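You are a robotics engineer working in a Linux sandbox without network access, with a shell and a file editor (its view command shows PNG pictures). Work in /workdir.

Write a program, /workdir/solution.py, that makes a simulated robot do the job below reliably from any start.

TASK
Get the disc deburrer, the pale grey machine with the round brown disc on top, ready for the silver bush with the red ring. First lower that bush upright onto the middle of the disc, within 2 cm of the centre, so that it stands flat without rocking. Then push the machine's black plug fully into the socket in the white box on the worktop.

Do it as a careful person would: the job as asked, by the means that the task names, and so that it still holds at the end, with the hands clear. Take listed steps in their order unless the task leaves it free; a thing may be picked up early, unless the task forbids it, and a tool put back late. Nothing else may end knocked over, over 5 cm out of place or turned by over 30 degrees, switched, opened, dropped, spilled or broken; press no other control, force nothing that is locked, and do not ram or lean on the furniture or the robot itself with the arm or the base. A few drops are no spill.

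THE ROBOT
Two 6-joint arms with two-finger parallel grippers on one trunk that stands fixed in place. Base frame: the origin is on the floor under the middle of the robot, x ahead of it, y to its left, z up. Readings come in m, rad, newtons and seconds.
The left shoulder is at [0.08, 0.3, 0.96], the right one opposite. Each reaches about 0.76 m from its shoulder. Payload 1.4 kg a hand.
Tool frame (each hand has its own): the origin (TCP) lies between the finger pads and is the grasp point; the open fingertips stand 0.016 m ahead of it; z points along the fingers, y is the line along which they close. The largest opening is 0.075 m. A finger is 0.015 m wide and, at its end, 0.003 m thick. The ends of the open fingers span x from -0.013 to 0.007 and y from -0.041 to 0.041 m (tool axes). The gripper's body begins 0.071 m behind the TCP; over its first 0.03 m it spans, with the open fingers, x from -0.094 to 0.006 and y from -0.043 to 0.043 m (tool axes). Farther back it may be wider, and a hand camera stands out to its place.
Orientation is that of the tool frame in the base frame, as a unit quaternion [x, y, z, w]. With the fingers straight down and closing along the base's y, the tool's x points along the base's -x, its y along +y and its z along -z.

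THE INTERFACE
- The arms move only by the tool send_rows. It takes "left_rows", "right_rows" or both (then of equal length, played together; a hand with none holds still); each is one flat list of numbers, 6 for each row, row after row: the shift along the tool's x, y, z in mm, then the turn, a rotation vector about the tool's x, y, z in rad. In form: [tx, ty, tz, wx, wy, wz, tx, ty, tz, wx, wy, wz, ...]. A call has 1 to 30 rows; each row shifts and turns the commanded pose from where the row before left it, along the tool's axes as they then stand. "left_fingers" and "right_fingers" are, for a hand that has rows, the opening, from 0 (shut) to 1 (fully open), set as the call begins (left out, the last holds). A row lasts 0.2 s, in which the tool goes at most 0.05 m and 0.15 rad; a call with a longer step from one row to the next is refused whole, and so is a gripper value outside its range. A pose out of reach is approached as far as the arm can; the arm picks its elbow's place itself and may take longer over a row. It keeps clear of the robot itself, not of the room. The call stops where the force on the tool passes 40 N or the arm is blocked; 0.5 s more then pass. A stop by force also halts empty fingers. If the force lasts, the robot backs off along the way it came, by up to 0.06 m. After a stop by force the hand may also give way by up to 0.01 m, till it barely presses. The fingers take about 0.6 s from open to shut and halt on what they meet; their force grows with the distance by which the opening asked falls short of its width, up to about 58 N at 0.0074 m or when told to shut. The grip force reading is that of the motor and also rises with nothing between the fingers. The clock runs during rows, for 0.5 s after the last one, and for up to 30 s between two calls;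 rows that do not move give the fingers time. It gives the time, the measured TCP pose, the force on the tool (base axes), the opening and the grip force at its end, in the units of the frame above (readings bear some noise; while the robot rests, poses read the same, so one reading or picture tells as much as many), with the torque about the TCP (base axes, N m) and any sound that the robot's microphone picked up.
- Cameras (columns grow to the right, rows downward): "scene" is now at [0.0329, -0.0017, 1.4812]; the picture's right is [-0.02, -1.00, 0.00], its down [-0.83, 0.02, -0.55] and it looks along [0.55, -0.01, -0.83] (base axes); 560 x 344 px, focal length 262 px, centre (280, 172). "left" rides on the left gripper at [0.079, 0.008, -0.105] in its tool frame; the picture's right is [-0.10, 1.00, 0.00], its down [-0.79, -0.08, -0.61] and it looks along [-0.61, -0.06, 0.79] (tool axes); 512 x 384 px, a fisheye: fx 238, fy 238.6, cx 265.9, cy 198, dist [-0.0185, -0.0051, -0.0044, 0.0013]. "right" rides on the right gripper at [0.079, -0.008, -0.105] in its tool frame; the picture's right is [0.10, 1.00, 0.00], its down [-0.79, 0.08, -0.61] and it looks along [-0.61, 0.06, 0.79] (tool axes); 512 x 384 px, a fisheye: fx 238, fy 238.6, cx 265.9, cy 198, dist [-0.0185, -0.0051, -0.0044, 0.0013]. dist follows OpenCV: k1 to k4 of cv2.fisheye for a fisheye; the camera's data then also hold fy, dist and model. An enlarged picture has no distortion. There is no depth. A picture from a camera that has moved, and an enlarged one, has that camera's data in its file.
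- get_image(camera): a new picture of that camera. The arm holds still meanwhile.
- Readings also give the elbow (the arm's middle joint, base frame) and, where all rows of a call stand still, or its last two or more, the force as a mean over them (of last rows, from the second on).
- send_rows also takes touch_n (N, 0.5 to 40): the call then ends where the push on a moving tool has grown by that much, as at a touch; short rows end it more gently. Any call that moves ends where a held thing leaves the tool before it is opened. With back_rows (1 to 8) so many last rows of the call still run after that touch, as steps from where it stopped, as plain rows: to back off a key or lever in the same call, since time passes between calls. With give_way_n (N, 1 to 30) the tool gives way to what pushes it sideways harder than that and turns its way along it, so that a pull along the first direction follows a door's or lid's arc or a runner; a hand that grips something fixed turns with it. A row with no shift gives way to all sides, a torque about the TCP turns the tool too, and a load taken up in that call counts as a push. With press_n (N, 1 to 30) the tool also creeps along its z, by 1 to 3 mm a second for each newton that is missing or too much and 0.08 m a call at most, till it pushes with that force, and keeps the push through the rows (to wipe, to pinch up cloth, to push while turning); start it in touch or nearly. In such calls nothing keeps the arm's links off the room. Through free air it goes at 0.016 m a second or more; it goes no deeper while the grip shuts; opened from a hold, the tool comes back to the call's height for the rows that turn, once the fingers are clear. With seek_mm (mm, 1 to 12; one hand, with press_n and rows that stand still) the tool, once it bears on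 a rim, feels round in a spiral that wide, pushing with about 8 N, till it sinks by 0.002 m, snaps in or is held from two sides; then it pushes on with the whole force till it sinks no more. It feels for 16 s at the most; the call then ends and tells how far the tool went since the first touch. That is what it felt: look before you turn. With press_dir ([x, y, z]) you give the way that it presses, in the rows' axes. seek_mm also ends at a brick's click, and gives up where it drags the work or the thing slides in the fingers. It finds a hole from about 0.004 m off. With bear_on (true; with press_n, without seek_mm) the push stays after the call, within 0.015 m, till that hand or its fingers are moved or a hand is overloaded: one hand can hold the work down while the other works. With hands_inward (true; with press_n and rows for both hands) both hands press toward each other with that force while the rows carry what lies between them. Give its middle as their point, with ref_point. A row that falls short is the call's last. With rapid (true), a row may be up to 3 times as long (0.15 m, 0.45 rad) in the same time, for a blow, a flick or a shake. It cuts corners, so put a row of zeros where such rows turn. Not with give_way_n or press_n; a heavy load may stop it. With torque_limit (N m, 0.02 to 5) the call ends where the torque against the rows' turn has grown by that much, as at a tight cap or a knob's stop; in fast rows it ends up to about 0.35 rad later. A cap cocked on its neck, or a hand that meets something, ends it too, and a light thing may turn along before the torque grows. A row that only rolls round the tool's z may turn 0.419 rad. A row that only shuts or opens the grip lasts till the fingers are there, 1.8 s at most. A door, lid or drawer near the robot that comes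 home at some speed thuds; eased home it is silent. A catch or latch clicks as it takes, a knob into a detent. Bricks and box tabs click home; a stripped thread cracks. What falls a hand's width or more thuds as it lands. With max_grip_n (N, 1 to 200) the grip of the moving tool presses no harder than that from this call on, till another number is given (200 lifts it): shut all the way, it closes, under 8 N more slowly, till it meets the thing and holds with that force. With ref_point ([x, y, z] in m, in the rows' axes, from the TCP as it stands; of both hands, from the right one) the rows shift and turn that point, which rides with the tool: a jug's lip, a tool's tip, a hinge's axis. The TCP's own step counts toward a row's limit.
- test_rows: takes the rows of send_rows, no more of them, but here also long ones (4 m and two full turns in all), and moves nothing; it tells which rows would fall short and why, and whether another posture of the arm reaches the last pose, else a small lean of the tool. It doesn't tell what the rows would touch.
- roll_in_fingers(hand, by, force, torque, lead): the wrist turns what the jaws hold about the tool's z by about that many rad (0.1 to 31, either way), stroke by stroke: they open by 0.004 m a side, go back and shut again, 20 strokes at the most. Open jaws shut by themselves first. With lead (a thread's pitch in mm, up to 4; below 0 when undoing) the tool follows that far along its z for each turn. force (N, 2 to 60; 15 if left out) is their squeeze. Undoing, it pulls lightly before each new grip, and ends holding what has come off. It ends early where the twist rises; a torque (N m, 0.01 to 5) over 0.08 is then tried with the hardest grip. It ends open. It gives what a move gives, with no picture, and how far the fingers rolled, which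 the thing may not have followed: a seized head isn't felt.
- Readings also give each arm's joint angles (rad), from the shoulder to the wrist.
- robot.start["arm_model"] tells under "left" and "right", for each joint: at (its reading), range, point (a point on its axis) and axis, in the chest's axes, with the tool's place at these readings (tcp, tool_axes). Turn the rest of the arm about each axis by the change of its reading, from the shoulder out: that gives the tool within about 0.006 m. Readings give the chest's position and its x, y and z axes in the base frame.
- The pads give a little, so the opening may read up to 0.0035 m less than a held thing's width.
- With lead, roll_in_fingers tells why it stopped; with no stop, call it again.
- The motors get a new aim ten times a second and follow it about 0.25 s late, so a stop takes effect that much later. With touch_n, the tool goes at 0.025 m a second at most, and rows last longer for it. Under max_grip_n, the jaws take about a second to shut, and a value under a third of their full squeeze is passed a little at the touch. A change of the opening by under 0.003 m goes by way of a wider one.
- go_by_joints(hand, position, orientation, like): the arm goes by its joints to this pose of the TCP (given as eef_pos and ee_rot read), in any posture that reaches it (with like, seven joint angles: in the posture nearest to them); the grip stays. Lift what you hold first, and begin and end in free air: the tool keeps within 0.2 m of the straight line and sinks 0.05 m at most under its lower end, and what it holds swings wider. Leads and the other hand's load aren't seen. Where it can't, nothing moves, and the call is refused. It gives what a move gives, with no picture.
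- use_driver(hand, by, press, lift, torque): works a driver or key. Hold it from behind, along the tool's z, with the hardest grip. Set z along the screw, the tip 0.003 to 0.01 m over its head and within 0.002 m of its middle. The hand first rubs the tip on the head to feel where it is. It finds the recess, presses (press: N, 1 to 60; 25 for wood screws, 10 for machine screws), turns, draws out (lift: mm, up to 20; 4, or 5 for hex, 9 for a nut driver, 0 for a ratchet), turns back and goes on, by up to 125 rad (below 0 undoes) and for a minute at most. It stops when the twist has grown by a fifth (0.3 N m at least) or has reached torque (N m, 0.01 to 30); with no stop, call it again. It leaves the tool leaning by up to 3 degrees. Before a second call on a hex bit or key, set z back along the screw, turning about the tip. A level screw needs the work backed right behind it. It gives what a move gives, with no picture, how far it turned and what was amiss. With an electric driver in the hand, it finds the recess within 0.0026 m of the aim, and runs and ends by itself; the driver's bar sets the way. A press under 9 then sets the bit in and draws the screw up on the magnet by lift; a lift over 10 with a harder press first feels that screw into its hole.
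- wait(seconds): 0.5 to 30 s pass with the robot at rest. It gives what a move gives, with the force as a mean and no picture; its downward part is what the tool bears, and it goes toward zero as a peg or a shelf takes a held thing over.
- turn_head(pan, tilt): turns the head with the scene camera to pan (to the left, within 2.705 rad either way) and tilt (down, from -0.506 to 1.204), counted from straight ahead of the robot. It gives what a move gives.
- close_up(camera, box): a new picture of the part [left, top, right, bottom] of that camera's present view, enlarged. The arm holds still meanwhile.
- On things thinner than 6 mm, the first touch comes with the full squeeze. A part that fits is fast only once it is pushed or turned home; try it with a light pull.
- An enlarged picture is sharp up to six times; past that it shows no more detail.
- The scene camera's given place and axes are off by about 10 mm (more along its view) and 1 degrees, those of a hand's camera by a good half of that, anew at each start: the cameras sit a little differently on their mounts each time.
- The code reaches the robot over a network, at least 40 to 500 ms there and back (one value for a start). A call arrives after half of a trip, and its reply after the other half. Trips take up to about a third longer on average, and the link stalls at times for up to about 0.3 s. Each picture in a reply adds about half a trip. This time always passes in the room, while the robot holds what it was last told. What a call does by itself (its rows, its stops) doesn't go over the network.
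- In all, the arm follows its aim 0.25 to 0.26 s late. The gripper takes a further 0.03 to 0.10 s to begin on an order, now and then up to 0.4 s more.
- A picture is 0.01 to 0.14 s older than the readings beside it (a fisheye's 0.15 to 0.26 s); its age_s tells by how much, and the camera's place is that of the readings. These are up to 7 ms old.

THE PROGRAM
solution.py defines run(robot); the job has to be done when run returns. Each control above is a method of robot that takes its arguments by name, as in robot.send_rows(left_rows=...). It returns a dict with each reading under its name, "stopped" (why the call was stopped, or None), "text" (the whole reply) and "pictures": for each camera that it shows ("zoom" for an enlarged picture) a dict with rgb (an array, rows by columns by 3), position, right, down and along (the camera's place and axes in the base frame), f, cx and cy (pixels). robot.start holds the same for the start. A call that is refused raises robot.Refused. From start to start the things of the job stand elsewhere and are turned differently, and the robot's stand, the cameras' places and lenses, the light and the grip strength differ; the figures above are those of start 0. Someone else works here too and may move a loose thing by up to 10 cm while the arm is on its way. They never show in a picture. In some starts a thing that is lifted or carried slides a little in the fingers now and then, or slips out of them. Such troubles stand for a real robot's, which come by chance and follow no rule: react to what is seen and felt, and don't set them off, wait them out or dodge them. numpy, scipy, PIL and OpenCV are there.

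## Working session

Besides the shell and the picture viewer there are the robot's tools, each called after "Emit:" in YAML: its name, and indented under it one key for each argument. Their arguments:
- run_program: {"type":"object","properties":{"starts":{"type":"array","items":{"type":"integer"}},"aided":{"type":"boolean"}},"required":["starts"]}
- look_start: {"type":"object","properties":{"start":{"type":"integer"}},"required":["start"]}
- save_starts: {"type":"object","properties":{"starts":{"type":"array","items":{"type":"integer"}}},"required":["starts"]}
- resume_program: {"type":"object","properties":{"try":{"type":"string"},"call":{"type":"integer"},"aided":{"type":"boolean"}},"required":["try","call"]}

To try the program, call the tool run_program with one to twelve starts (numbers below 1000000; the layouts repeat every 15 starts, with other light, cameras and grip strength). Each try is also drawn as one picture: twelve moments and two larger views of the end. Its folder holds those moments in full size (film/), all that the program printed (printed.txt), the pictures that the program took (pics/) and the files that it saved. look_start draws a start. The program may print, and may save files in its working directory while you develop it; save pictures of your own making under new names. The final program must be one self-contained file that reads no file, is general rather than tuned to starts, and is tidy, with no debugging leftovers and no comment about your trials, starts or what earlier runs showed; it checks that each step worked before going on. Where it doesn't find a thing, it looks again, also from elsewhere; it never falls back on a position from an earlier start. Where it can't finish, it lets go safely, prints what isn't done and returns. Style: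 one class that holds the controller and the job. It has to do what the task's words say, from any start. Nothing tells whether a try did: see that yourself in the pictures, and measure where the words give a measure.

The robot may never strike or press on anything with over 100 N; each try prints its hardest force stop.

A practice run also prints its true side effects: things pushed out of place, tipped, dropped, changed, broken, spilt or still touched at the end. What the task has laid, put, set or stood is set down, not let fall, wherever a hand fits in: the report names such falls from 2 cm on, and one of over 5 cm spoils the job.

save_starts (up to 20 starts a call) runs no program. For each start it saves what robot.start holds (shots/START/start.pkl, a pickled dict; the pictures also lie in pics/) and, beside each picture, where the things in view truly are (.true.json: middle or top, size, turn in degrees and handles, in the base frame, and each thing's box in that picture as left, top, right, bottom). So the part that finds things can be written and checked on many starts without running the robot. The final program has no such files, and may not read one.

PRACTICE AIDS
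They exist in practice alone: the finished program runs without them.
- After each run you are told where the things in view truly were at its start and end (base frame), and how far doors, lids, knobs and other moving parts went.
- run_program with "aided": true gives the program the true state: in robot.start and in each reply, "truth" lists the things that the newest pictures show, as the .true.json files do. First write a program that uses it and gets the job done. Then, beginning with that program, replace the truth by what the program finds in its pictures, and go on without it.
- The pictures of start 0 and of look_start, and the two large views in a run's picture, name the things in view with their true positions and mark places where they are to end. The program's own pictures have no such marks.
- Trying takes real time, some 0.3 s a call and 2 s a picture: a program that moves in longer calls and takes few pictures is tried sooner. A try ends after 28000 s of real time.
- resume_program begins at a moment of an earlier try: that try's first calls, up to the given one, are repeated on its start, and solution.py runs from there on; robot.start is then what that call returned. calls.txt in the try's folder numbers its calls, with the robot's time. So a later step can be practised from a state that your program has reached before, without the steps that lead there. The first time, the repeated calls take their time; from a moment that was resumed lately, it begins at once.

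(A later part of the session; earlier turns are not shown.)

```bash
cd /workdir/dev; cat p1.py p2.py
```

```text
"""Stand the red-ringed bush on the deburrer's disc, then push the deburrer's plug into its socket."""
import itertools

import cv2
import numpy as np
from numpy.linalg import inv, norm
from scipy.spatial.transform import Rotation

X, Y, Z = np.eye(3)
DARK, BRIGHT, EITHER, LINE, RED = 1, -1, 0, 2, 3    # what an outline's inside is like; LINE is a thin dark line
NOTHING = dict(pose=None, score=0.0, shown=0.0, length=0.0)


# ---------------------------------------------------------------- geometry (poses are 4 x 4; all of it broadcasts)

def unit(v):
    return v / (norm(v, axis=-1, keepdims=True) + 1e-12)


def turn(vector):
    return Rotation.from_rotvec(np.reshape(vector, (-1, 3))).as_matrix().reshape(np.shape(vector)[:-1] + (3, 3))


def about(axis, degrees):
    return turn(np.multiply.outer(np.radians(degrees), axis))


def pose(place, R=np.eye(3)):
    P = np.zeros(np.broadcast_shapes(np.shape(place)[:-1], R.shape[:-2]) + (4, 4))
    P[..., :3, :3], P[..., :3, 3], P[..., 3, 3] = R, place, 1
    return P


def at(P):
    return P[..., :3, 3]


def axes(P):
    return P[..., :3, :3]


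def apply(P, points):
    return points @ axes(P).swapaxes(-1, -2) + (at(P) if np.ndim(points) == 1 else at(P)[..., None, :])


def moved(P, shift, angle=np.zeros(3)):
    """P shifted, and turned about its own origin, both in base axes."""
    return pose(at(P) + shift, turn(angle) @ axes(P))


def twist(A, B):
    """The shift and the turn that take pose A to pose B."""
    R = axes(B) @ axes(A).swapaxes(-1, -2)
    angle = Rotation.from_matrix(R.reshape(-1, 3, 3)).as_rotvec().reshape(R.shape[:-1])
    return np.concatenate([at(B) - at(A), angle], -1)


def grid(*ranges):
    return np.stack(np.meshgrid(*ranges, indexing="ij"), -1).reshape(-1, len(ranges))


def shades(box, eye, points):
    """Whether a box (pose, half sizes) lies between the eye and the points."""
    eye, points = apply(inv(box[0]), eye[..., None, :]), apply(inv(box[0]), points)
    a, b = [(side * np.array(box[1]) - eye) / (points - eye + 1e-12) for side in (-1, 1)]
    near, far = np.minimum(a, b).max(-1), np.maximum(a, b).min(-1)
    return (near < far) & (near < 1) & (far > 0)


def distance(box, points):
    """Signed distance of points from a box."""
    d = np.abs(apply(inv(box[0]), points)) - box[1]
    return norm(np.maximum(d, 0), axis=-1) + np.minimum(d.max(-1), 0)


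def spread(shift, degrees):
    """Standard deviations of a pose."""
    return np.r_[np.broadcast_to(shift, 3), np.radians(np.broadcast_to(degrees, 3))]


# ---------------------------------------------------------------- pictures

def camera(picture):
    rgb = cv2.GaussianBlur(picture["rgb"].astype(np.float32), (0, 0), 0.9)
    R = Rotation.from_matrix(np.array([picture[k] for k in ("right", "down", "along")]).T).as_matrix()
    return dict(pose=pose(picture["position"], R), f=picture["f"], centre=np.array([picture["cx"], picture["cy"]]),
                size=np.array(rgb.shape[1::-1]), rgb=rgb, grey=rgb.mean(2) + 12, screens=[],
                red=(rgb[..., 0] - rgb[..., 1:].max(2)) / (rgb[..., 0] + 25))


def project(cam, points):
    d = (points - at(cam["pose"])) @ axes(cam["pose"])
    return cam["centre"] + cam["f"] * d[..., :2] / np.maximum(d[..., 2:], 1e-3)


def ray(cam, uv):
    d = (uv - cam["centre"]) / cam["f"]
    return unit(np.concatenate([d, np.ones_like(d[..., :1])], -1)) @ axes(cam["pose"]).T


def on_level(cam, uv, z):
    d = ray(cam, uv)
    return at(cam["pose"]) + d * (z - cam["pose"][2, 3]) / d[..., 2:]


def scale(cam, point):
    """Pixels to the metre at a point."""
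    return cam["f"] / np.maximum((point - at(cam["pose"])) @ cam["pose"][:3, 2], 1e-3)


def within(cam, uv, margin=3):
    return ((uv > margin) & (uv < cam["size"] - 1 - margin)).all(-1)


def sample(image, uv):
    spots = np.resize(uv.astype(np.float32), (uv.size // 1024 + 1, 512, 2))
    values = cv2.remap(image, spots, None, cv2.INTER_LINEAR, borderMode=cv2.BORDER_REPLICATE)
    return values.reshape((-1,) + image.shape[2:])[:uv.size // 2].reshape(uv.shape[:-1] + image.shape[2:])


# ---------------------------------------------------------------- outlines
# An outline has one row for each point: place, tangent, outward direction, kind and weight, in the thing's frame.

def outline(points, tangent, outward, kind, weight=1.0):
    parts = [np.broadcast_to(v, points.shape) for v in (points, tangent, outward)]
    return np.concatenate(parts + [np.broadcast_to(v, points.shape[:-1])[..., None] for v in (kind, weight)], -1)


def joined(*parts):
    lead = np.broadcast_shapes(*[p.shape[:-2] for p in parts])
    return np.concatenate([np.broadcast_to(p, lead + p.shape[-2:]) for p in parts], -2)


def circle(centre, radius, n, kind, axis=Z):
    out = about(axis, np.arange(n) * 360 / n) @ X
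    return outline(centre + radius * out, np.cross(axis, out), out, kind)


def rod(eye, start, end, radius, n, kind):
    """The two flanks of a cylinder."""
    along = unit(end - start)
    side = unit(np.cross(along, start - eye))[..., None, :]
    return joined(*[outline(np.linspace(start, end, n) + radius * out, along, out, kind) for out in (side, -side)])


def block(eye, centre, half, radius, n, kind):
    """The silhouette of a box with rounded edges."""
    inner, parts = np.array(half) - radius, []
    for k, sa, sb in itertools.product(range(3), (1, -1), (1, -1)):
        e, a, b = np.roll(np.eye(3), -k, 0) * [[1], [sa], [sb]]
        middle, count = centre + inner * (a + b), max(2, round(n * inner[k] / inner.max()))
        flanks = rod(eye, middle - inner * e, middle + inner * e, radius, count, kind)
        flanks = np.where((flanks[..., :1, 6:9] @ (a + b) > 0)[..., None], flanks[..., :count, :], flanks[..., count:, :])
        flanks[..., 10] = (flanks[..., 6:9] @ a >= 0) & (flanks[..., 6:9] @ b >= 0)
        parts.append(flanks)
    return joined(*parts)


def seen_as(cam, shape, P):
    """A thing's outline at pose P: points, pixels, pixel normals, their change with a shift, kinds and weights."""
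    eye = at(cam["pose"])
    rows = shape(apply(inv(P), eye))
    points, R = apply(P, rows[..., :3]), axes(P).swapaxes(-1, -2)
    plane = np.cross(rows[..., 3:6] @ R, points - eye)
    plane *= np.sign((plane * (rows[..., 6:9] @ R)).sum(-1, keepdims=True) + 1e-15)
    normal = plane @ cam["pose"][:3, :2]
    gain = plane / (norm(normal, axis=-1, keepdims=True) + 1e-12) * scale(cam, points)[..., None]
    uv = project(cam, points)
    shown = within(cam, uv)
    for box in cam["screens"]:
        shown &= ~shades((box[0], np.add(box[1], 0.0015)), eye, points)
    weight = rows[..., 10] * norm(plane, axis=-1) / norm(points - eye, axis=-1)
    return points, uv, unit(normal), gain, rows[..., 9], weight * shown, weight


def nearest_edges(cam, uv, normal, kind, reach, width, weak=0.015):
    """For each point, the way along its normal to the best edge of its kind, and that edge's strength (0 to 1)."""
    s = np.arange(-2 * (reach + width + 1), 2 * (reach + width + 1) + 1) / 2
    spots = uv[:, None] + s[:, None] * normal[:, None]
    side = 1.5 * normal[:, None, ::-1] * (1, -1)
    grey, red = [sum(sample(cam[key], spots + k * side) for k in (-1, 0, 1)) / 3 for key in ("grey", "red")]
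    level = np.where(kind[:, None] == RED, -red, grey / grey.mean(1, keepdims=True))
    slope = np.roll(level, -2, 1) - np.roll(level, 2, 1)
    left, right = np.roll(level, 2 * width, 1), np.roll(level, -2 * width, 1)
    dip = 1.5 * (np.minimum(left, right) - level)
    r = np.select([kind[:, None] == LINE, kind[:, None] == EITHER], [dip, np.abs(slope)], np.sign(kind)[:, None] * slope)
    before, after = np.roll(r, 1, 1), np.roll(r, -1, 1)
    peak = (r >= before) & (r > after) & (r > weak) & (np.abs(s) <= reach)
    merit = peak * r / (np.abs(r) + 4 * weak) * np.exp(-(s / reach) ** 2)
    best = np.arange(len(uv)), merit.argmax(1)
    a, b, c = before[best], r[best], after[best]
    way = s[best[1]] + np.clip(0.25 * (a - c) / np.minimum(a - 2 * b + c, -1e-9), -0.25, 0.25)
    return way, peak[best] * b / (np.abs(b) + 2 * weak)


def fit(cam, shape, P, sigma, reach=0.005, prior=None):
    """Draw an outline onto the picture's edges, from pose P on, held to the prior pose by the deviations sigma."""
    prior, hold = P if prior is None else prior, np.diag(sigma ** -2.0)
    pixels = scale(cam, at(P))
    for span in np.ceil(np.geomspace(max(2, reach * pixels), 2, 7)).astype(int):
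        points, uv, normal, gain, kind, weight, whole = seen_as(cam, shape, P)
        use = weight > 0
        if use.sum() < 8:
            return NOTHING
        way, strength = nearest_edges(cam, uv[use], normal[use], kind[use], span, max(2, round(0.0007 * pixels)))
        J = np.hstack([gain[use], np.cross(points[use] - at(P), gain[use])])
        x = np.zeros(6)
        for width in np.geomspace(span, max(0.8, span / 5), 6):
            w = weight[use] * strength / (1 + ((way - J @ x) / width) ** 2) ** 2 / max(1, span / 3) ** 2 / 2
            info = J.T @ (w[:, None] * J)
            x = np.linalg.solve(info + hold, J.T @ (w * way) + hold @ twist(P, prior))
        P = moved(P, x[:3], x[3:])
    met = strength * np.exp(-((way - J @ x) / max(1.5, 0.0005 * pixels)) ** 2)
    return dict(pose=P, score=np.average(met, weights=weight[use]), shown=weight.sum() / whole.sum(),
                length=weight.sum(), info=info)


def merit(found):
    return (found["score"] - G['b1']) * found["length"]


def likeliest(cam, shape, poses, count, blur=0.0009, boost=1):
    """Of many poses, some unlike ones whose outlines run best along the picture's edges."""
    pixels = np.median(scale(cam, at(poses)))
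    soft = cv2.GaussianBlur(np.log(cam["grey"]), (0, 0), blur * pixels)
    slopes = np.dstack(np.gradient(soft)[::-1]) * blur * pixels
    scores = []
    for part in np.array_split(poses, len(poses) // 2000 + 1):
        _, uv, normal, _, kind, weight, _ = seen_as(cam, shape, part)
        slope = sample(slopes, uv)
        size = norm(slope, axis=-1)
        cosine = (slope * normal).sum(-1) / (size + 1e-9)
        met = np.where((np.abs(kind) == 1) & (kind * cosine < 0), 0, cosine ** 8) * size / (size + 0.04)
        scores.append(((met - G['b2']) * weight).sum(-1))
    left, chosen = poses[np.argsort(-np.concatenate(scores) * boost)[:2000]], []
    while len(left) and len(chosen) < count:
        chosen.append(left[0])
        left = left[norm(twist(left[0], left) / spread(0.006, 18), axis=1) > 1]
    return chosen


# ---------------------------------------------------------------- the things (sizes in m)
G = dict(pin=0.0024, pw=0.6, b1=0.35, b2=0.1, sw=1.0, e1=0.2, e2=0.3, e3=1, px=0.0177, py=0.0197, pz=0.012, pr=0.0056, ta=0.5, sr=0.0053, sl=0.033, sz=0.0018, s0=0.022,
         dr=0.058, hx=0.0067, gr=0.0643, gz=-0.006, gb=-0.011, mx=0.0795, my=0.0847, mt=-0.0112, mr=0.012, mc=0.0,
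         bn=0.013, bb=0.0175, bh=0.057, bs=0.032, bo=0.00465, r0=0.0446, r1=0.0495, bt=0.0127)
PINS = 0.0312   # from the middle of the plug's body to the tips of its pins
GRIP = 0.006 * Z    # where the fingers hold the plug, in the tool frame
CORD_ROOT = np.array([0.058, -0.085, -0.076])   # where the cord leaves the machine
BUSH_WEIGHT = 4.3
NECK = 0.051    # where the bush is held, above its foot


def blobs(mask):
    """The pixels of each connected patch, the largest first."""
    count, labels, stats, _ = cv2.connectedComponentsWithStats(mask.astype(np.uint8))
    for k in sorted(range(1, count), key=lambda k: -stats[k, 4])[:8]:
        yield np.argwhere(labels == k)[:, ::-1].astype(float)


def facing(rows, eye):
    """Of a circle round an upright cylinder, the half toward the eye."""
    front = ((eye[..., None, :] - rows[..., :3]) * rows[..., 6:9]).sum(-1) > 0.25 * norm(eye[..., None, :2], axis=-1)
    return outline(rows[..., :3] + 0 * eye[..., None, :], rows[..., 3:6], rows[..., 6:9], rows[..., 9], front * rows[..., 10])


def machine_outline(eye):
    """Origin: the middle of the disc's top."""
    case = block(eye, (G['mt'] - 0.04) * Z + G['mc'] * X, (G['mx'], G['my'], 0.04), G['mr'], 30, EITHER)
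    case[..., 10] *= (case[..., 2] > -0.075) & ~shades((pose(-0.006 * Z), (0.064, 0.064, 0.006)), eye, case[..., :3])
    return joined(case, circle(0 * Z, G['dr'], 48, EITHER), circle(0 * Z, G['hx'], 12, BRIGHT),
                  facing(circle(G['gb'] * Z, G['gr'], 64, DARK), eye))


def find_discs(cam):
    """Where the middle of a round, level, brown disc may be."""
    r, g, b = np.moveaxis(cam["rgb"] / np.percentile(cam["rgb"], 90, (0, 1)), 2, 0)
    brown = (r - b > 0.13 * (r + 0.1)) & (g > 0.53 * r) & (g > 0.93 * b) & (r < 0.85)
    for pixels in blobs(cv2.morphologyEx(brown.astype(np.uint8), cv2.MORPH_OPEN, np.ones((3, 3)))):
        rim = cv2.convexHull(pixels.astype(np.float32))[:, 0]
        if len(rim) > 7 and (ray(cam, rim)[:, 2] < -0.1).all():
            eye = at(cam["pose"])
            flat = on_level(cam, rim, eye[2] - 1)[:, :2].astype(np.float32)
            middle, radius = cv2.minEnclosingCircle(flat)
            if cv2.contourArea(flat) > 0.75 * np.pi * radius ** 2:
                place = eye + (np.r_[middle, eye[2] - 1] - eye) * G['dr'] / radius
                if 0.6 < place[2] < 1.25:
                    yield place


def find_machine(cam, expected, sigma, span=0.04):
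    """The machine, from the white nut in the middle of its disc, within span of where it is expected."""
    pixels, eye = scale(cam, at(expected)), at(cam["pose"])
    brown = (cam["rgb"][..., 0] - cam["rgb"][..., 2]) / (cam["rgb"][..., 0] + 25)
    nut = cv2.GaussianBlur(brown, (0, 0), 0.012 * pixels) - cv2.GaussianBlur(brown, (0, 0), 0.002 * pixels)
    nut *= cv2.GaussianBlur(cam["grey"], (0, 0), 0.002 * pixels) > cv2.GaussianBlur(cam["grey"], (0, 0), 0.012 * pixels)
    spots = peaks(nut, 0.01 * pixels, 0.03)
    spots = spots[norm(spots - project(cam, at(expected)), axis=1) < span * pixels][:4]
    places = eye + ray(cam, spots)[:, None] * (norm(at(expected) - eye) + np.linspace(-span, span, 9))[:, None]
    tilts = about(cam["pose"][:3, 0], np.array([-1.5, -0.75, 0, 0.75, 1.5]) * np.degrees(sigma[3]))
    turns = about(Z, np.array([-1.5, -0.75, 0, 0.75, 1.5]) * np.degrees(sigma[5]))
    poses = pose(places.reshape(-1, 1, 1, 3), tilts[:, None] @ turns @ axes(expected)).reshape(-1, 4, 4)
    guesses = [expected] + (likeliest(cam, machine_outline, poses, 4, 0.002) if len(poses) else [])
    return max((fit(cam, machine_outline, P, sigma, 0.006, expected) for P in guesses), key=merit)


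def peaks(image, apart, least):
    """The pixels where an image has a local maximum, the highest first."""
    spots = np.argwhere((image == cv2.dilate(image, np.ones((int(apart) | 1,) * 2))) & (image > least))
    return spots[np.argsort(-image[tuple(spots.T)]), ::-1].astype(float)


def socket_outline(eye):
    """Origin: the middle of the plate's top; the holes lie along y."""
    rim = block(eye, -0.005 * Z, (0.042, 0.042, 0.005), 0.003, 24, EITHER)
    rim[..., 10] *= (rim[..., 2] > -0.004) & (np.abs(rim[..., 5]) < 0.5)
    holes = [circle(side * 0.0095 * Y, 0.0028, 16, DARK) for side in (1, -1)]
    return joined(rim, circle(0 * Z, 0.02485, 48, LINE), *holes)


def find_socket(cam, expected, sigma, span=0.05):
    """The socket, from a pair of dark spots on a light ground, within span of where it is expected."""
    pixels, eye, grey = scale(cam, at(expected)), at(cam["pose"]), np.log(cam["grey"])
    disc = cv2.getStructuringElement(cv2.MORPH_ELLIPSE, (int(0.011 * pixels) | 1,) * 2)
    ground = cv2.morphologyEx(grey, cv2.MORPH_CLOSE, disc)
    dark = cv2.GaussianBlur(ground - grey, (0, 0), 0.001 * pixels) * (ground > np.percentile(grey, 98) - 0.6)
    spots = peaks(dark, 0.005 * pixels, 0.03)
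    spots = spots[norm(spots - project(cam, at(expected)), axis=1) < (span + 0.01) * pixels][:150]
    rays, poses = ray(cam, spots), []
    for tilt in about(cam["pose"][:3, 0], np.array([-1.5, -0.75, 0, 0.75, 1.5]) * np.degrees(sigma[3])):
        R = tilt @ axes(expected)
        flat = rays / np.maximum(-rays @ R[:, 2:], 0.02)
        a, b = np.triu_indices(len(flat), 1)
        line = (flat[a] - flat[b]) @ R
        places = eye + (flat[a] + flat[b]) / 2 * 0.019 / norm(line, axis=1, keepdims=True)
        angles = (np.degrees(np.arctan2(line[:, 1], line[:, 0])) % 180) - 90
        off = places - at(expected)
        near = (norm(off, axis=1) < span) & (np.abs(off[:, 2]) < 0.06) & (np.abs(angles) < 3 * np.degrees(sigma[5]) + 5)
        poses += list(pose(places[near], R @ about(Z, angles[near])))
    guesses = [expected] + (likeliest(cam, socket_outline, np.array(poses), 4) if poses else [])
    return max((fit(cam, socket_outline, P, sigma, 0.004, expected) for P in guesses), key=merit)


def bush_outline(eye):
    """Origin: the middle of the foot."""
    bands = [facing(circle(h * Z, G['bn'], 32, RED), eye) for h in (G['r0'], G['r1'])]
    bands[0][..., 6:9], bands[1][..., 6:9] = -Z, Z
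    top = joined(circle(G['bh'] * Z, G['bo'], 12, DARK), circle(G['bh'] * Z, G['bt'], 24, EITHER))
    top = outline(top[:, :3] + 0 * eye[..., None, :], top[:, 3:6], top[:, 6:9], top[:, 9],
                  eye[..., 2:] - G['bh'] > 0.15 * norm(eye, axis=-1, keepdims=True))
    return joined(rod(eye, 0.002 * Z, G['bs'] * Z, G['bb'], 12, EITHER), rod(eye, 0.04 * Z, 0.055 * Z, G['bn'], 8, EITHER),
                  facing(circle(0.0005 * Z, G['bb'], 32, EITHER), eye), top, *bands)


def find_bush(cam, poses, sigma):
    """The likeliest of these poses of the bush: red on its ring, and neither above nor below it."""
    toward = apply(inv(poses), at(cam["pose"]))
    around = about(Z, np.degrees(np.arctan2(toward[:, 1:2], toward[:, :1])) + (-45, -20, 0, 20, 45)) @ X * G['bn']
    below, ring, above = [project(cam, apply(poses, around + h * Z)) for h in (0.041, 0.047, 0.053)]
    red = sample(cam["red"], ring)
    band = np.minimum(red - sample(cam["red"], below), red - sample(cam["red"], above)).mean(1) * within(cam, ring).all(1)
    poses = poses[band > max(0.06, 0.5 * band.max())]
    guesses = likeliest(cam, bush_outline, poses, 4) if len(poses) else []
    return max((fit(cam, bush_outline, P, sigma, 0.004) for P in guesses), key=merit, default=NOTHING)


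def find_bin(cam, table, R, height=0.09):
    """A box, turned like R, round the largest red thing on the worktop."""
    for pixels in blobs(cam["red"] > 0.3):
        ends = [on_level(cam, pixels, z) @ R for z in (table, table + height)]
        low, high = np.max([e.min(0) for e in ends], 0)[:2], np.min([e.max(0) for e in ends], 0)[:2]
        if (high - low > 0.05).all():
            return [(pose(np.r_[(R @ np.r_[low + high, 0])[:2] / 2, table + height / 2], R), np.r_[high - low, height] / 2)]
    return []


def plug_body(eye, n=5):
    half = np.array([G['px'], G['py'], G['pz']]); inner = half - G['pr']
    parts = [block(eye, 0 * Z, half, G['pr'], n, EITHER)]
    for side, along in ((X, Y), (-X, Y), (Y, X), (-Y, X)):
        middle = inner * (side + Z) + G['pr'] * (np.sin(G['ta']) * side + np.cos(G['ta']) * Z)
        shown = ((eye - middle) @ side > 0.25 * norm(eye, axis=-1)) & (eye[..., 2] - middle[2] > 0.15 * norm(eye, axis=-1))
        points = np.linspace(middle - inner * along, middle + inner * along, n) + 0 * eye[..., None, :]
        parts.append(outline(points, along, side - Z, BRIGHT, 0.6 * shown[..., None]))
    return joined(*parts)


def plug_stub(eye):
    stub = rod(eye, -G['s0'] * Y + G['sz'] * Z, -G['sl'] * Y + G['sz'] * Z, G['sr'], 7, EITHER)
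    stub = joined(stub, circle(-G['sl'] * Y + G['sz'] * Z, G['sr'], 12, EITHER, Y) + 0 * eye[..., None, :1])
    stub[..., 10] *= G['sw'] * ~shades((np.eye(4), (G['px'], G['py'], G['pz'])), eye, stub[..., :3])
    return stub


def plug_outline(eye):
    body = plug_body(eye, 16)
    body[..., 10] *= ~shades((pose(-0.028 * Y + G['sz'] * Z), (0.005, 0.009, 0.005)), eye, body[..., :3])
    pins = joined(*[rod(eye, np.array([x, 0, -0.013]), np.array([x, 0, -0.028]), G['pin'], 9, EITHER) for x in (-0.0095, 0.0095)])
    pins[..., 10] *= G['pw'] * ~shades((np.eye(4), (G['px'], G['py'], G['pz'])), eye, pins[..., :3])
    return joined(body, plug_stub(eye), pins)


def leanings(most, step):
    """Turns about level axes, up to so many degrees."""
    steps = np.arange(-most, most + 1, step)
    turns = grid(steps, steps, [0])
    return turn(np.radians(turns[norm(turns, axis=1) <= most]))


def resting(places, R):
    """Poses of the plug, turned by each R, with its lowest point at each place's height."""
    ends = np.vstack([grid((-0.0095, 0.0095), [0], [-PINS]), grid((-0.018, 0.018), (-0.02, 0.02), (-0.012, 0.012))])
    R = R.reshape(-1, 3, 3)
    return pose(places[:, None] - (R[:, 2] @ ends.T).min(1)[:, None] * Z, R).reshape(-1, 4, 4)


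def plainness(cam, poses, white, stub=False):
    """How far the faces of a plug at these poses would be dark, colourless and even (0 to 1)."""
    eye, half, spots = at(cam["pose"]), np.array([G['px'], G['py'], G['pz']]), grid([1], (-1, 0, 1), (-1, 0, 1))
    toward = unit(((eye - at(poses))[:, None] @ axes(poses))[:, 0])
    faces = np.array([np.roll(spots, k, 1) * (half - 0.006 * (np.arange(3) != k)) for k in range(3)])
    points = apply(poses, (faces * np.sign(toward)[:, None, None]).reshape(-1, 27, 3))
    uv = project(cam, points)
    weight = np.repeat(np.abs(toward) / half, 9, 1) * within(cam, uv)
    for box in cam["screens"]:
        weight *= ~shades(box, eye, points)
    if stub:
        weight *= ~shades((poses[0] @ pose(-0.028 * Y + G['sz'] * Z), (0.007, 0.009, 0.007)), eye, points)
    colour = (sample(cam["rgb"], uv).reshape(-1, 3, 9, 3) + 10) / (white + 10)
    level = colour.mean(-1)
    odd = (np.log(level / np.median(level, -1, keepdims=True)) / G['e1']) ** 2 + (np.ptp(colour, axis=-1) / level / G['e2']) ** 2
    return ((np.exp(-odd) * (level < 0.62)).reshape(-1, 27) * weight).sum(1) / (weight.sum(1) + 1e-9)


def find_plug(cam, poses, white, sigma, expected=np.eye(4), trust=0.0):
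    """The likeliest of these poses of the plug; little lean from the expected pose counts, and by trust, little turn."""
    poses = poses[sample(cam["grey"], project(cam, at(poses))) < 0.65 * white.mean()]
    if not len(poses):
        return NOTHING
    plain = np.concatenate([plainness(cam, part, white) for part in np.array_split(poses, len(poses) // 5000 + 1)])
    use = plain >= 0.6 * plain.max()
    guesses = likeliest(cam, plug_body, poses[use], 8, 0.0011, (plain * (1 - tilt(inv(expected) @ poses) / 200))[use])
    fits = [fit(cam, plug_outline, P @ pose(0 * Z, R), sigma, 0.003) for P in guesses for R in about(Z, np.arange(4) * 90)]
    for found in fits:
        found["worth"] = -np.inf
        if found["score"]:
            change, found["plain"] = inv(expected) @ found["pose"], plainness(cam, found["pose"][None], white, True)[0]
            found["worth"] = merit(found) * found["plain"] - 0.15 * tilt(change) + trust * (change[1, 1] - 1)
    global ALL; ALL = fits
    return max(fits, key=lambda found: found["worth"])


def find_fingertip(cam, tip, direction):
    """The pixel where a dark finger ends, near the tip's expected place."""
    uv, pixels = project(cam, tip), scale(cam, tip)
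    along = unit(project(cam, tip + 0.001 * direction) - uv)
    off = norm(np.dstack(np.indices(cam["grey"].shape)[::-1]) - uv, axis=2) / pixels
    dark, light = np.percentile(cam["grey"][off < 0.022], [2, 70])
    for finger in blobs((cam["grey"] < (dark + light) / 2) & (off < 0.04) & (light > 2 * dark)):
        end = finger[finger @ along > (finger @ along).max() - 0.001 * pixels]
        return end.mean(0) + along * ((end @ along).max() - end.mean(0) @ along)
```

```bash
cd /workdir/dev; cat p3.py p4.py
```

```text
# ---------------------------------------------------------------- the arm and the hand

JOINTS = [0, 1, 3, 4, 5, 6]                         # the readings that are real joints
STIFFNESS = np.array([80, 80, 80, 10, 10, 10.0])    # N m / rad
FULL = 0.075                                        # the widest opening


def hand_pose(place, azimuth, lean, roll=0):
    """Fingers leaning forward from straight down, toward the azimuth; without roll they close level (degrees)."""
    return pose(place, about(Z, azimuth) @ about(X, roll) @ about(-Y, lean) @ np.diag([-1.0, 1, -1]))


def heading(direction):
    return np.degrees(np.arctan2(direction[..., 1], direction[..., 0]))


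def tilt(P):
    return np.degrees(np.arccos(np.clip(P[..., 2, 2], -1, 1)))


def levelled(P):
    """P set upright by the least turn."""
    axis = np.cross(P[..., :3, 2], Z)
    return moved(P, 0, unit(axis) * np.radians(tilt(P))[..., None])


def forward(arm, q):
    """The tool's pose and Jacobian at joint angles q."""
    P, points, lines = np.eye(4), [], []
    for k in range(6):
        points.append(apply(P, arm["point"][k]) + 0 * q[..., :3])
        lines.append(axes(P) @ arm["axis"][k] + 0 * q[..., :3])
        R = turn((q[..., k, None] - arm["at"][k]) * arm["axis"][k])
        P = P @ pose(arm["point"][k] - R @ arm["point"][k], R)
    P, points, lines = P @ arm["tool"], np.stack(points, -2), np.stack(lines, -2)
    return P, np.concatenate([np.cross(lines, at(P)[..., None, :] - points), lines], -1).swapaxes(-1, -2)


def solve(arm, goals):
    """Joint angles for these poses, and how far (rad) they stay from their limits: negative where out of reach."""
    low, high = arm["range"].T + [[0, 0, 0.3, 0, 0, 0], [0] * 6]
    q, weight = arm["at"] + 0 * at(goals)[..., :1], np.array([1, 1, 1, 0.2, 0.2, 0.2])
    for _ in range(25):
        P, J = forward(arm, q)
        miss, J = twist(P, goals) * weight, J * weight[:, None]
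        step = np.linalg.solve(J.swapaxes(-1, -2) @ J + 1e-4 * np.eye(6), J.swapaxes(-1, -2) @ miss[..., None])[..., 0]
        q = np.clip(q + step / np.maximum(1, np.abs(step).max(-1, keepdims=True) / 0.4), low, high)
    return q, np.minimum(q - low, high - q).min(-1) - 50 * norm(miss, axis=-1)


def hand_points(width):
    """Points on the fingers, the gripper's body and its camera, in the tool frame."""
    z, share, outer, side = grid(np.linspace(0.016, -0.06, 9), (0, 0.33, 0.67, 1), (0, 1), (1, -1)).T
    back = np.interp(z, (-0.045, -0.035, 0.016), (-0.093, -0.06, -0.005))
    fingers = np.stack([0.007 + share * (back - 0.007), side * outer * (0.008 - 0.31 * z), z], 1)
    body = grid((-0.094, -0.044, 0.006), (-0.045, 0, 0.045), (-0.071, -0.1, -0.15))
    points = np.vstack([fingers, body, grid((0.071, 0.093), (-0.02, 0.02), (-0.101, -0.123)), [[0.04, 0, -0.112]]])
    return points + np.multiply.outer(width, np.outer(np.r_[side, np.zeros(len(points) - len(side))], Y / 2))


def clearance(poses, width, boxes):
    points = apply(poses, hand_points(width))
    return np.min([distance(box, points).min(-1) for box in boxes], 0)


def arm_model(start, hand):
    model, chest = start["arm_model"][hand], pose(start["chest position"], np.transpose(start["chest axes"]))
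    part = {key: np.array(model[key], float)[JOINTS] for key in ("at", "range", "point", "axis")}
    tool = pose(model["tcp"], Rotation.from_matrix(np.transpose(model["tool_axes"])).as_matrix())
    return dict(part, point=apply(chest, part["point"]), axis=unit(part["axis"] @ axes(chest).T), tool=chest @ tool)


class Job:
    """Moves both arms and does the job. Places are given in the frame that the head's camera sees."""

    def __init__(self, robot):
        self.robot, self.now = robot, dict(robot.start)
        self.wide = robot.start["pictures"]["scene"]
        hands = ("left", "right")
        self.arm = {hand: arm_model(robot.start, hand) for hand in hands}
        self.aim = {hand: self.read(hand) for hand in hands}        # the commanded pose
        self.home = dict(self.aim)
        self.fisheye = {hand: robot.start["pictures"][hand] for hand in hands}
        self.mount = {hand: inv(self.read(hand)) @ camera(self.fisheye[hand])["pose"] for hand in hands}
        self.lens_shift = {hand: np.zeros(3) for hand in hands}     # where its camera truly sits on the hand
        self.fault = {hand: np.zeros(9) for hand in hands}          # errors of six joints and of the frame's origin
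        self.doubt = {hand: np.diag(np.r_[np.radians([1, 1, 1.5, 3.5, 3, 2.5]), [0.015] * 3] ** 2) for hand in hands}
        self.force = dict.fromkeys(hands, 0.0)                      # upward, N
        self.boxes, self.white, self.snapped = {}, {}, False

    # ------------------------------------------------------------ moving

    def read(self, hand):
        return pose(self.now[hand + "_eef_pos"], Rotation.from_quat(self.now[hand + "_ee_rot"]).as_matrix())

    def joints(self, hand):
        return np.array(self.now[hand + "_joint angles"])[JOINTS]

    def width(self, hand):
        return self.now[hand + "_gripper_width"]

    def effect(self, hand, q):
        """How the nine errors shift and turn the tool."""
        return np.hstack([forward(self.arm[hand], q)[1], np.eye(6, 3)])

    def where(self, hand):
        """The tool's pose, corrected by what its camera has seen."""
        off = self.effect(hand, self.joints(hand)) @ self.fault[hand]
        return moved(self.read(hand), off[:3], off[3:])

    def send(self, hand, aims, opening=None, **options):
        """Play one row to each of these commanded poses. Tells whether all were played."""
        if opening is not None:
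            options[hand + "_fingers"] = float(np.clip(opening / FULL, 0, 1))
        for first in range(0, len(aims), 30):
            part, before = np.array(aims[first:first + 30]), self.joints(hand)
            steps = twist(np.eye(4), inv(np.concatenate([[self.aim[hand]], part[:-1]])) @ part)
            reply = self.robot.send_rows(**{hand + "_rows": (steps * spread(1000, np.degrees(1))).ravel().tolist()}, **options)
            self.now.update(reply)
            self.snapped |= "snap" in str(reply.get("heard"))
            self.doubt[hand] += np.diag(np.r_[0.03 * (self.joints(hand) - before), 0, 0, 0] ** 2)
            if reply["stopped"] or any("out of reach" in key for key in reply):
                self.aim[hand], self.force[hand] = self.read(hand), 0.0
                return False
            self.aim[hand] = part[-1]
        return True

    def glide(self, hand, aims, speed=0.15, **options):
        """Take the command through these poses on straight lines, easing in and out, and rest."""
        rows = [self.aim[hand]]
        for aim in aims:
            way = twist(rows[-1], aim)
            seconds = 1.5 * max(norm(way[:3]) / speed, norm(way[3:]) / min(0.65, 6 * speed), 0.1)
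            share = np.linspace(0, 1, int(seconds / 0.2) + 2)[1:, None]
            share = share ** 2 * (3 - 2 * share)
            rows += list(moved(rows[-1], share * way[:3], share * way[3:]))
        return self.send(hand, rows[1:] + rows[-1:], **options)

    def aim_for(self, hand, goal):
        """The command under which the tool truly stands at the goal and exerts the force that is set."""
        q = solve(self.arm[hand], goal)[0]
        off = self.effect(hand, q) @ self.fault[hand]
        return self.loaded(hand, moved(goal, -off[:3], -off[3:]), q, self.force[hand] * Z)

    def loaded(self, hand, aim, q, force):
        """A command with the lead that the soft joints, at angles q, need for this force."""
        P, J = forward(self.arm[hand], q)
        lead = twist(P, forward(self.arm[hand], q + J[:3].T @ force / STIFFNESS)[0])
        return moved(aim, lead[:3], lead[3:])

    def exert(self, hand, force, **options):
        """Make the tool bear a weight where it is, or with a negative force, press down."""
        change, self.force[hand] = force - self.force[hand], force
        return self.glide(hand, [self.loaded(hand, self.aim[hand], self.joints(hand), change * Z)], **options)

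    def go(self, hand, *goals, **options):
        return self.glide(hand, [self.aim_for(hand, goal) for goal in goals], **options)

    def settle(self, hand, goal, within=0.0015, tries=6, point=np.zeros(3), speed=0.05):
        """Lead the command beyond the goal till the soft joints have brought a point of the tool there."""
        for done in range(tries + 1):
            miss = twist(self.where(hand) @ pose(point), goal @ pose(point))
            if norm(miss[:3] / within) < 1 and norm(miss[3:]) < 0.02:
                return True
            aim = moved(self.aim[hand] @ pose(point), miss[:3], miss[3:]) @ pose(-point)
            if done == tries or norm(at(aim) - at(self.aim_for(hand, goal))) > 0.04 or not self.glide(hand, [aim], speed):
                return False

    def fingers(self, hand, opening, **options):
        self.send(hand, [self.aim[hand]] * 4, opening, **options)
        return self.width(hand)

    def strain(self, hand, poses, opening, rise=0.03):
        """How near these poses, and those a little higher, come to the arm's limits and to the things; 1 is too near."""
        arm = dict(self.arm[hand], at=self.arm[hand]["at"] - self.fault[hand][:6])
        slack = np.minimum(*[solve(arm, moved(poses, up * Z - self.fault[hand][6:]))[1] for up in (0, rise)])
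        gap = clearance(poses, opening, self.boxes.values())
        return np.exp((0.05 - np.maximum(slack, -1)) / 0.12) + np.exp((0.002 - gap) / 0.005)

    # ------------------------------------------------------------ looking

    def surface(self, centre, span, step):
        """Points on whatever is uppermost, within span of a centre."""
        offsets = np.arange(-span, span + step / 2, step)
        points = grid(centre[0] + offsets, centre[1] + offsets, [self.table])
        for P, half in self.boxes.values():
            over = (np.abs(apply(inv(P), points)[:, :2]) < half[:2]).all(1)
            points[over, 2] = np.maximum(points[over, 2], P[2, 3] + half[2])
        return points

    def close_up(self, name, low, high, size):
        low, high = np.clip(low, 0, size - 20), np.clip(high, 20, size)
        box = [int(v) for v in np.r_[low, np.maximum(high, low + 20)]]
        return camera(self.robot.close_up(camera=name, box=box)["pictures"]["zoom"])

    def head_view(self, point, span):
        """An enlarged picture from the head, span metres wide round a point."""
        cam = camera(self.wide)
        half = span / 2 * scale(cam, point) * cam["size"] / cam["size"][0]
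        return self.close_up("scene", project(cam, point) - half, project(cam, point) + half, cam["size"])

    def face(self, pan, down):
        self.now.update(self.robot.turn_head(pan=float(pan), tilt=float(down)))
        self.wide = self.robot.get_image(camera="scene")["pictures"]["scene"]

    def hand_view(self, hand, points, margin=0.012):
        """An enlarged picture from a hand that takes in these points."""
        lens, shift = self.fisheye[hand], pose(self.lens_shift[hand])
        seen = apply(inv(self.where(hand) @ shift @ self.mount[hand]), np.atleast_2d(points))
        angles = np.arccos(unit(seen)[:, 2:]) * unit(seen[:, :2])
        uv, pad = [lens["cx"], lens["cy"]] + lens["f"] * angles, lens["f"] * margin / norm(seen, axis=1, keepdims=True)
        low, high = (uv - pad).min(0), (uv + pad).max(0)
        size = np.array(lens["rgb"].shape[1::-1])
        half = np.clip((high - low).max() / 2, 45, 160)
        middle = np.clip((low + high) / 2, half, size - half)
        cam = self.close_up(hand, middle - half, middle + half, size)
        cam["pose"] = self.where(hand) @ shift @ inv(self.read(hand)) @ cam["pose"]
        return cam

    def calibrate(self, hand, side):
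        """Find where the camera sits on the hand, from the open fingertips against the light room."""
        for lean, azimuth in ((70, 0), (75, 20), (75, -20), (65, 35)):
            self.go(hand, hand_pose([0.46, side * 0.28, self.table + 0.23], side * azimuth, lean), opening=FULL)
            tips = apply(self.where(hand), grid([0.007], np.array([-1, 1]) * (self.width(hand) / 2 + 0.0015), [0.016]))
            cam = self.hand_view(hand, tips, 0.025)
            spots = [find_fingertip(cam, tip, axes(self.where(hand)) @ [0.4, 0, 1]) for tip in tips]
            if all(spot is not None for spot in spots):
                across = np.array([np.eye(3) - np.outer(d, d) for d in ray(cam, np.array(spots))])
                eye = np.linalg.solve(across.sum(0), (across @ tips[..., None]).sum(0)[:, 0])
                if norm(across @ (tips - eye)[..., None], axis=1).max() < 0.0015 and norm(eye - at(cam["pose"])) < 0.03:
                    self.lens_shift[hand] = (eye - at(cam["pose"])) @ axes(self.where(hand))
                    return
        raise RuntimeError(f"the {hand} camera does not show the fingertips")

    def bearings(self, hand, cam, finder, known):
        """Correct the hand's pose, and this picture's, by a fixed thing whose pose is known."""
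        doubt = self.doubt[hand] + np.diag(np.r_[np.radians([0.1, 0.1, 0.1, 0.4, 0.3, 0.3]), [0.0015] * 3] ** 2)
        before, H = self.where(hand), self.effect(hand, self.joints(hand))
        H[:3] += np.cross(H[3:].T, at(known) - at(before)).T
        sigma = np.sqrt(np.diag(H @ doubt @ H.T)) + spread(0.004, 1)
        found = finder(cam, known, sigma, min(0.08, 2.5 * sigma[:3].max() + 0.01))
        if found["score"] < 0.5 or found["shown"] < 0.3:
            return False
        noise = inv(found["info"] + np.diag(spread(0.1, 30) ** -2.0)) + np.diag(spread(0.0002, 0.3) ** 2)
        gain = doubt @ H.T @ inv(H @ doubt @ H.T + noise)
        self.fault[hand] += gain @ twist(found["pose"], known)
        self.doubt[hand] = doubt - gain @ H @ doubt
        cam["pose"] = self.where(hand) @ inv(before) @ cam["pose"]
        return True

    def survey(self):
        """Find the machine, the socket and the bin from the head."""
        for pan, down in ((None, None), (0, 0.8), (0.6, 0.8), (-0.6, 0.8), (0, 0.45), (1.2, 0.8), (-1.2, 0.8)):
            if pan is not None:
                self.face(pan, down)
            for disc in find_discs(camera(self.wide)):
                way = disc - 0.05 * Z - self.wide["position"]
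                self.face(np.radians(heading(way)), np.arctan2(-way[2], norm(way[:2])))
                if self.survey_round(disc):
                    return
        raise RuntimeError("the deburrer and its socket are not to be seen")

    def survey_round(self, disc):
        whole = self.head_view(disc - 0.05 * Z, 0.8)
        socket = find_socket(whole, pose(disc - 0.057 * Z), spread((0.3, 0.3, 0.03), (1.5, 1.5, 30)), 0.3)
        if socket["score"] < 0.3:
            return False
        socket = find_socket(self.head_view(at(socket["pose"]), 0.25), socket["pose"], spread(0.02, (1.5, 1.5, 5)), 0.03)
        if socket["score"] < 0.55:
            return False
        self.socket = levelled(socket["pose"])
        self.table, R = self.socket[2, 3] - 0.039, axes(self.socket)
        cam = self.head_view(disc - 0.03 * Z, 0.4)
        disc = on_level(cam, project(cam, disc), self.table + 0.096)
        machine = find_machine(cam, pose(disc, R), spread((0.02, 0.02, 0.002), (1, 1, 3)), 0.03)
        if machine["score"] < 0.5:
            return False
        self.machine = levelled(machine["pose"])
        self.boxes = dict(table=(self.machine @ pose([0.28, 0, -0.146]), (0.4, 0.6, 0.05)),
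                          socket=(self.socket @ pose(-0.0195 * Z), (0.042, 0.042, 0.0195)),
                          case=(self.machine @ pose(-0.0535 * Z), (0.08, 0.085, 0.0425)),
                          disc=(self.machine @ pose(-0.005 * Z), (0.06, 0.06, 0.005)))
        self.boxes.update(zip(["bin"], find_bin(whole, self.table, R)))
        return True

    def raise_hand(self, hand):
        self.glide(hand, [hand_pose(at(self.home[hand]) + [-0.025, 0, 0.095], 0, 15)])

    def park(self, hand):
        """Take a hand back over the things, to beside its place at the start."""
        here = self.where(hand)
        side = np.sign(self.home[hand][1, 3])
        clear = hand_pose([0.42, side * 0.3, self.table + 0.22], 0, 50)
        self.go(hand, moved(here, max(0, self.table + 0.2 - here[2, 3]) * Z - 0.04 * unit(here[:3, 2] * [1, 1, 0])), clear)
```

```bash
cd /workdir/dev; cat p5.py devtail.py exp5.py
```

```text
    # ------------------------------------------------------------ the bush (left hand)

    def machine_bearings(self):
        corners = apply(self.machine, grid((-0.08, 0.08), (-0.085, 0.085), (-0.06, 0)))
        return self.bearings("left", self.hand_view("left", corners, 0.02), find_machine, self.machine)

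    def bush_in(self, cam, centre, span):
        """The bush where it stands within span of a centre, or None."""
        cam["screens"] = [self.boxes[name] for name in ("case", "bin") if name in self.boxes]
        found = find_bush(cam, pose(self.surface(centre, span, 0.002)), spread((0.01, 0.01, 0.003), 2))
        return found["pose"] if found["score"] > 0.45 else None

    def bush_from_head(self):
        for side in (0.1, 0, 0.25, -0.15):
            centre = at(self.machine) + [-0.03, side, -0.06]
            bush = self.bush_in(self.head_view(centre, 0.45), centre, 0.2)
            if bush is not None:
                return bush

    def bush_at_hand(self, expected, span, degrees):
        """The bush as the left camera sees it, near an expected pose, or None."""
        cam = self.hand_view("left", apply(expected, np.outer((0, 0.057), Z)), 0.025 + span)
        offsets, turns = np.linspace(-span, span, 13), np.radians(np.linspace(-degrees, degrees, 7))
        neck = moved(expected @ pose(NECK * Z), grid(offsets, offsets, offsets)[:, None], np.outer(turns, self.where("left")[:3, 1]))
        found = find_bush(cam, (neck @ pose(-NECK * Z)).reshape(-1, 4, 4), spread(0.006, 3))
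        return found["pose"] if found["score"] > 0.45 else None

    def plan_bush(self, bush):
        """The hand's pose on the bush's neck from which it also reaches the disc."""
        azimuth, lean = np.arange(-80, 51, 5)[:, None], np.arange(35, 81, 5)
        grips, ends = [hand_pose(at(P) + NECK * Z, azimuth, lean) @ pose(-0.003 * Z) for P in (bush, self.machine)]
        cost = self.strain("left", grips, 0.045, 0.12) + self.strain("left", ends, 0.045).min(0)
        cost += (azimuth / 250) ** 2 + (lean / 200) ** 2
        self.say('plan bush', np.round(cost.min(), 2), azimuth[cost.argmin() // len(lean)], lean[cost.argmin() % len(lean)], loud=True)
        return grips.reshape(-1, 4, 4)[cost.argmin()]

    def take_bush(self, bush):
        """Grip the bush by its neck. Tells whether the fingers hold it."""
        grip = self.plan_bush(bush)
        high = max(0.05, self.table + 0.17 - grip[2, 3])
        self.go("left", moved(grip, high * Z), opening=0.045)
        for rise, span in ((0.035, 0.012), (0, 0.008)):
            self.go("left", moved(grip, rise * Z), speed=0.08)
            self.settle("left", moved(grip, rise * Z), 0.002, 4)
            self.tag = 'rise %g' % rise
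            seen = self.bush_at_hand(bush, span, 3)
            if seen is None:
                return False
            shift = apply(seen, NECK * Z) - apply(bush, NECK * Z)
            self.say('bush shift', _mm(shift), 'tilt %.1f' % tilt(seen), self.true(BUSH))
            bush, grip = moved(bush, shift), moved(grip, shift)
        self.settle("left", grip)
        self.bush_held = inv(self.where("left")) @ bush
        return 0.019 < self.fingers("left", 0) < 0.037

    def set_bush(self):
        """Carry the held bush over the machine and lower it onto the middle of the disc."""
        here = self.where("left")
        bush, self.force["left"] = here @ self.bush_held, BUSH_WEIGHT
        if not self.go("left", moved(here, (self.machine[2, 3] + 0.03 - bush[2, 3]) * Z), speed=0.1):
            return False
        turns = np.arange(-100, 101, 5)
        for gap in (0.025, 0.012):
            self.tag = 'held %g' % gap
            bush = self.bush_at_hand(self.where("left") @ self.bush_held, 0.01, 20)
            if bush is None:
                return False
            self.say('in hand', _mm(twist(self.where('left') @ self.bush_held, bush)), self.width('left'), self.true(BUSH))
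            self.bush_held = inv(self.where("left")) @ bush
            ends = pose(at(self.machine), about(Z, turns) @ axes(levelled(bush))) @ inv(self.bush_held)
            end = ends[np.argmin(self.strain("left", ends, FULL) + (turns / 300) ** 2)]
            if not self.go("left", moved(end, 0.03 * Z), speed=0.1):
                return False
            self.settle("left", moved(end, gap * Z), 0.003, 3)
            self.machine_bearings()
            turns = np.zeros(1)
        self.settle("left", moved(end, 0.004 * Z), 0.002, 4)
        self.say('low', self.true(BUSH), self.now['left_ft_force'])
        self.exert("left", -0.5, speed=0.03)
        for _ in range(4):
            before = self.where("left")[2, 3]
            self.say('down', _mm(twist(end, self.where('left'))), self.now['left_ft_force'])
            if not self.glide("left", [moved(self.aim["left"], -0.005 * Z)], 0.02):
                return False
            if before - self.where("left")[2, 3] < 0.001 and before < end[2, 3] + 0.004:
                break
        self.force["left"] = 0.0
        self.tag = 'down'; self.bush_at_hand(self.where("left") @ self.bush_held, 0.01, 20); self.say('down', self.true(BUSH))
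        self.fingers("left", FULL)
        return True

    def let_go(self, hand, opening, rise):
        """Open the fingers and lift them clear."""
        self.fingers(hand, opening)
        self.go(hand, moved(self.where(hand), rise * Z - 0.015 * unit(self.where(hand)[:3, 2] * [1, 1, 0])), speed=0.08)

    def stand_bush(self):
        self.calibrate("left", 1)
        for _ in range(6):
            self.go("left", hand_pose(at(self.machine) + [-0.18, 0.2, 0.1], -20, 45))
            self.tag = 'first'
            self.machine_bearings()
            bush = self.bush_from_head()
            if bush is None:
                raise RuntimeError("the bush is not to be seen")
            self.say('bush from head', _mm(at(bush) - at(self.machine)), self.true(BUSH), loud=True)
            if norm(at(bush) - at(self.machine)) < 0.012 and tilt(bush) < 8:
                self.boxes["bush"] = (bush @ pose(0.029 * Z), (0.018, 0.018, 0.029))
                return
            if self.take_bush(bush) and self.set_bush():
                self.go("left", self.where("left") @ pose(-0.05 * Z), speed=0.08)
            else:
                self.say('failed', self.width('left'), self.true(BUSH), loud=True)
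                self.let_go("left", 0.045, 0.11)
        raise RuntimeError("the bush does not stand on the middle of the disc")


# ================= dev only
import pickle as _pk, time as _tm
np.set_printoptions(precision=1, suppress=True, linewidth=170)
_LOG = []
BUSH = 'red-ringed short bush'
_PICS = []
def _mm(t): return np.round(t * [1000, 1000, 1000, 57.3, 57.3, 57.3][:len(t)], 1)
_camera = camera
def camera(p):
    c = _camera(p); c['raw'] = p['rgb']; return c
_fit = fit
def _logged(name):
    f = globals()[name]
    def g(cam, *a, **k):
        r = f(cam, *a, **k)
        if not any(cam['raw'] is p for p in _PICS): _PICS.append(cam['raw'])
        _LOG.append(dict(fn=name, pic=[cam['raw'] is p for p in _PICS].index(True), cam={k: cam[k] for k in ('pose', 'f', 'centre', 'screens')},
                         args=[x if not (isinstance(x, np.ndarray) and x.size > 200000) else None for x in a], kw=k, out=r, t=_JOB[0].now['time_s'], truth=_JOB[0].now.get('truth'), tag=_JOB[0].tag))
        return r
    globals()[name] = g
for _n in ('find_socket', 'find_machine', 'find_bush', 'find_plug', 'find_held_plug'):
    if _n in globals(): _logged(_n)
_JOB = [None]
class Dev(Job):
    tag = ''
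    def __init__(s, robot):
        _JOB[0] = s; s.lines = []; s.moves = []; super().__init__(robot)
    def say(s, *a, loud=False):
        line = '%3d %5.1f ' % (s.robot.n, s.now['time_s']) + ' '.join(str(x) for x in a)
        s.lines.append(line)
        if loud: print(line)
    def send(s, hand, aims, opening=None, **o):
        ok = super().send(hand, aims, opening, **o)
        s.moves.append((hand, s.aim[hand], s.read(hand), s.where(hand), s.joints(hand), s.now[hand + '_ft_force'], s.width(hand), s.now['time_s']))
        if not ok or 'hear' in s.now['text'] or 'sound' in s.now['text']: s.say('SEND', hand, ok, s.now['stopped'], [l for l in s.now['text'].split('\n') if 'reach' in l or 'sound' in l or 'hear' in l or 'command' in l], loud=True)
        return ok
    def settle(s, hand, goal, *a, **k):
        n = len(s.moves); ok = super().settle(hand, goal, *a, **k)
        s.say('settle', hand, ok, len(s.moves) - n, _mm(twist(goal, s.where(hand))), 'lead', _mm(twist(s.read(hand), s.aim[hand])))
        return ok
    def bearings(s, hand, cam, finder, known):
        b = s.where(hand); ok = super().bearings(hand, cam, finder, known)
        s.say('bearings', hand, ok, '%.2f %.2f' % (_LOG[-1]['out']['score'], _LOG[-1]['out']['shown']), _mm(twist(b, s.where(hand))))
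        return ok
    def true(s, name='disc deburrer plug'):
        T = {t['name']: t for t in s.now.get('truth', [])}
        if name in T:
            ref = s.T0['socket' if 'plug' in name else 'abrasive disc']['centre']; t = T[name]
            return 'TRUE %s yaw %s tilt %s' % (np.round((np.array(t['centre']) - [ref[0], ref[1], 0.909 if 'plug' in name else 0.87]) * 1000), t.get('yaw'), t.get('tilt'))
        return ''
    def close_up(s, name, low, high, size):
        low, high = np.clip(low, 0, size - 20), np.clip(high, 20, size)
        r = s.robot.close_up(camera=name, box=[int(v) for v in np.r_[low, np.maximum(high, low + 20)]])
        if 'truth' in r: s.now['truth'] = r['truth']
        return camera(r['pictures']['zoom'])
    def snap(s, cam, tag):
        _PICS.append(cam['raw']); _LOG.append(dict(fn='snap', pic=len(_PICS) - 1, cam={k: cam[k] for k in ('pose', 'f', 'centre', 'screens')}, args=[], kw={}, out=None, t=s.now['time_s'], truth=s.now.get('truth'), tag=tag))
    def dump(s):
        state = {k: v for k, v in s.__dict__.items() if k not in ('robot', 'now')}
        _pk.dump(dict(log=_LOG, pics=_PICS, state=state), open('log.pkl', 'wb'))
        open('lines.txt', 'w').write('\n'.join(s.lines) + '\n')
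import copy as _cp
class _Counted:
    def __init__(s, robot): s.r = robot; s.n = 0; s.start = robot.start; s.Refused = robot.Refused; s.shots = {}
    def __getattr__(s, name):
        f = getattr(s.r, name)
        def g(**k):
            if _JOB[0] is not None:
                s.shots[s.n] = _cp.deepcopy({k: v for k, v in _JOB[0].__dict__.items() if k not in ('robot', 'now', 'lines', 'moves', 'wide', 'fisheye')})
            s.n += 1
            return f(**k)
        return g
def run(robot):
    robot = _Counted(robot)
    if 'RESUME' in globals():
        old = _pk.load(open('/workdir/runs/%s/log.pkl' % RESUME[0], 'rb'))
        job = Dev.__new__(Dev); job.__dict__.update(old['state']); job.__dict__.update(old['state'].get('shots', {}).get(RESUME[1], {}))
        job.robot, job.now, job.lines, job.moves = robot, dict(old['state'].get('last', {}), **robot.start), [], []; _JOB[0] = job; job.shots = None; job.last = None
        robot.n = RESUME[1]
    else:
        job = Dev(robot)
        job.T0 = {t['name']: t for t in robot.start.get('truth', [])}
    try:
        main(job)
    finally:
        job.shots = robot.shots; job.last = {k: v for k, v in job.now.items() if k != 'pictures'}
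        job.dump()
PUSH=(-8,-14,-18,-21,-24,-27,-30)
def main(job):
    job.survey(); job.plug_up()
```

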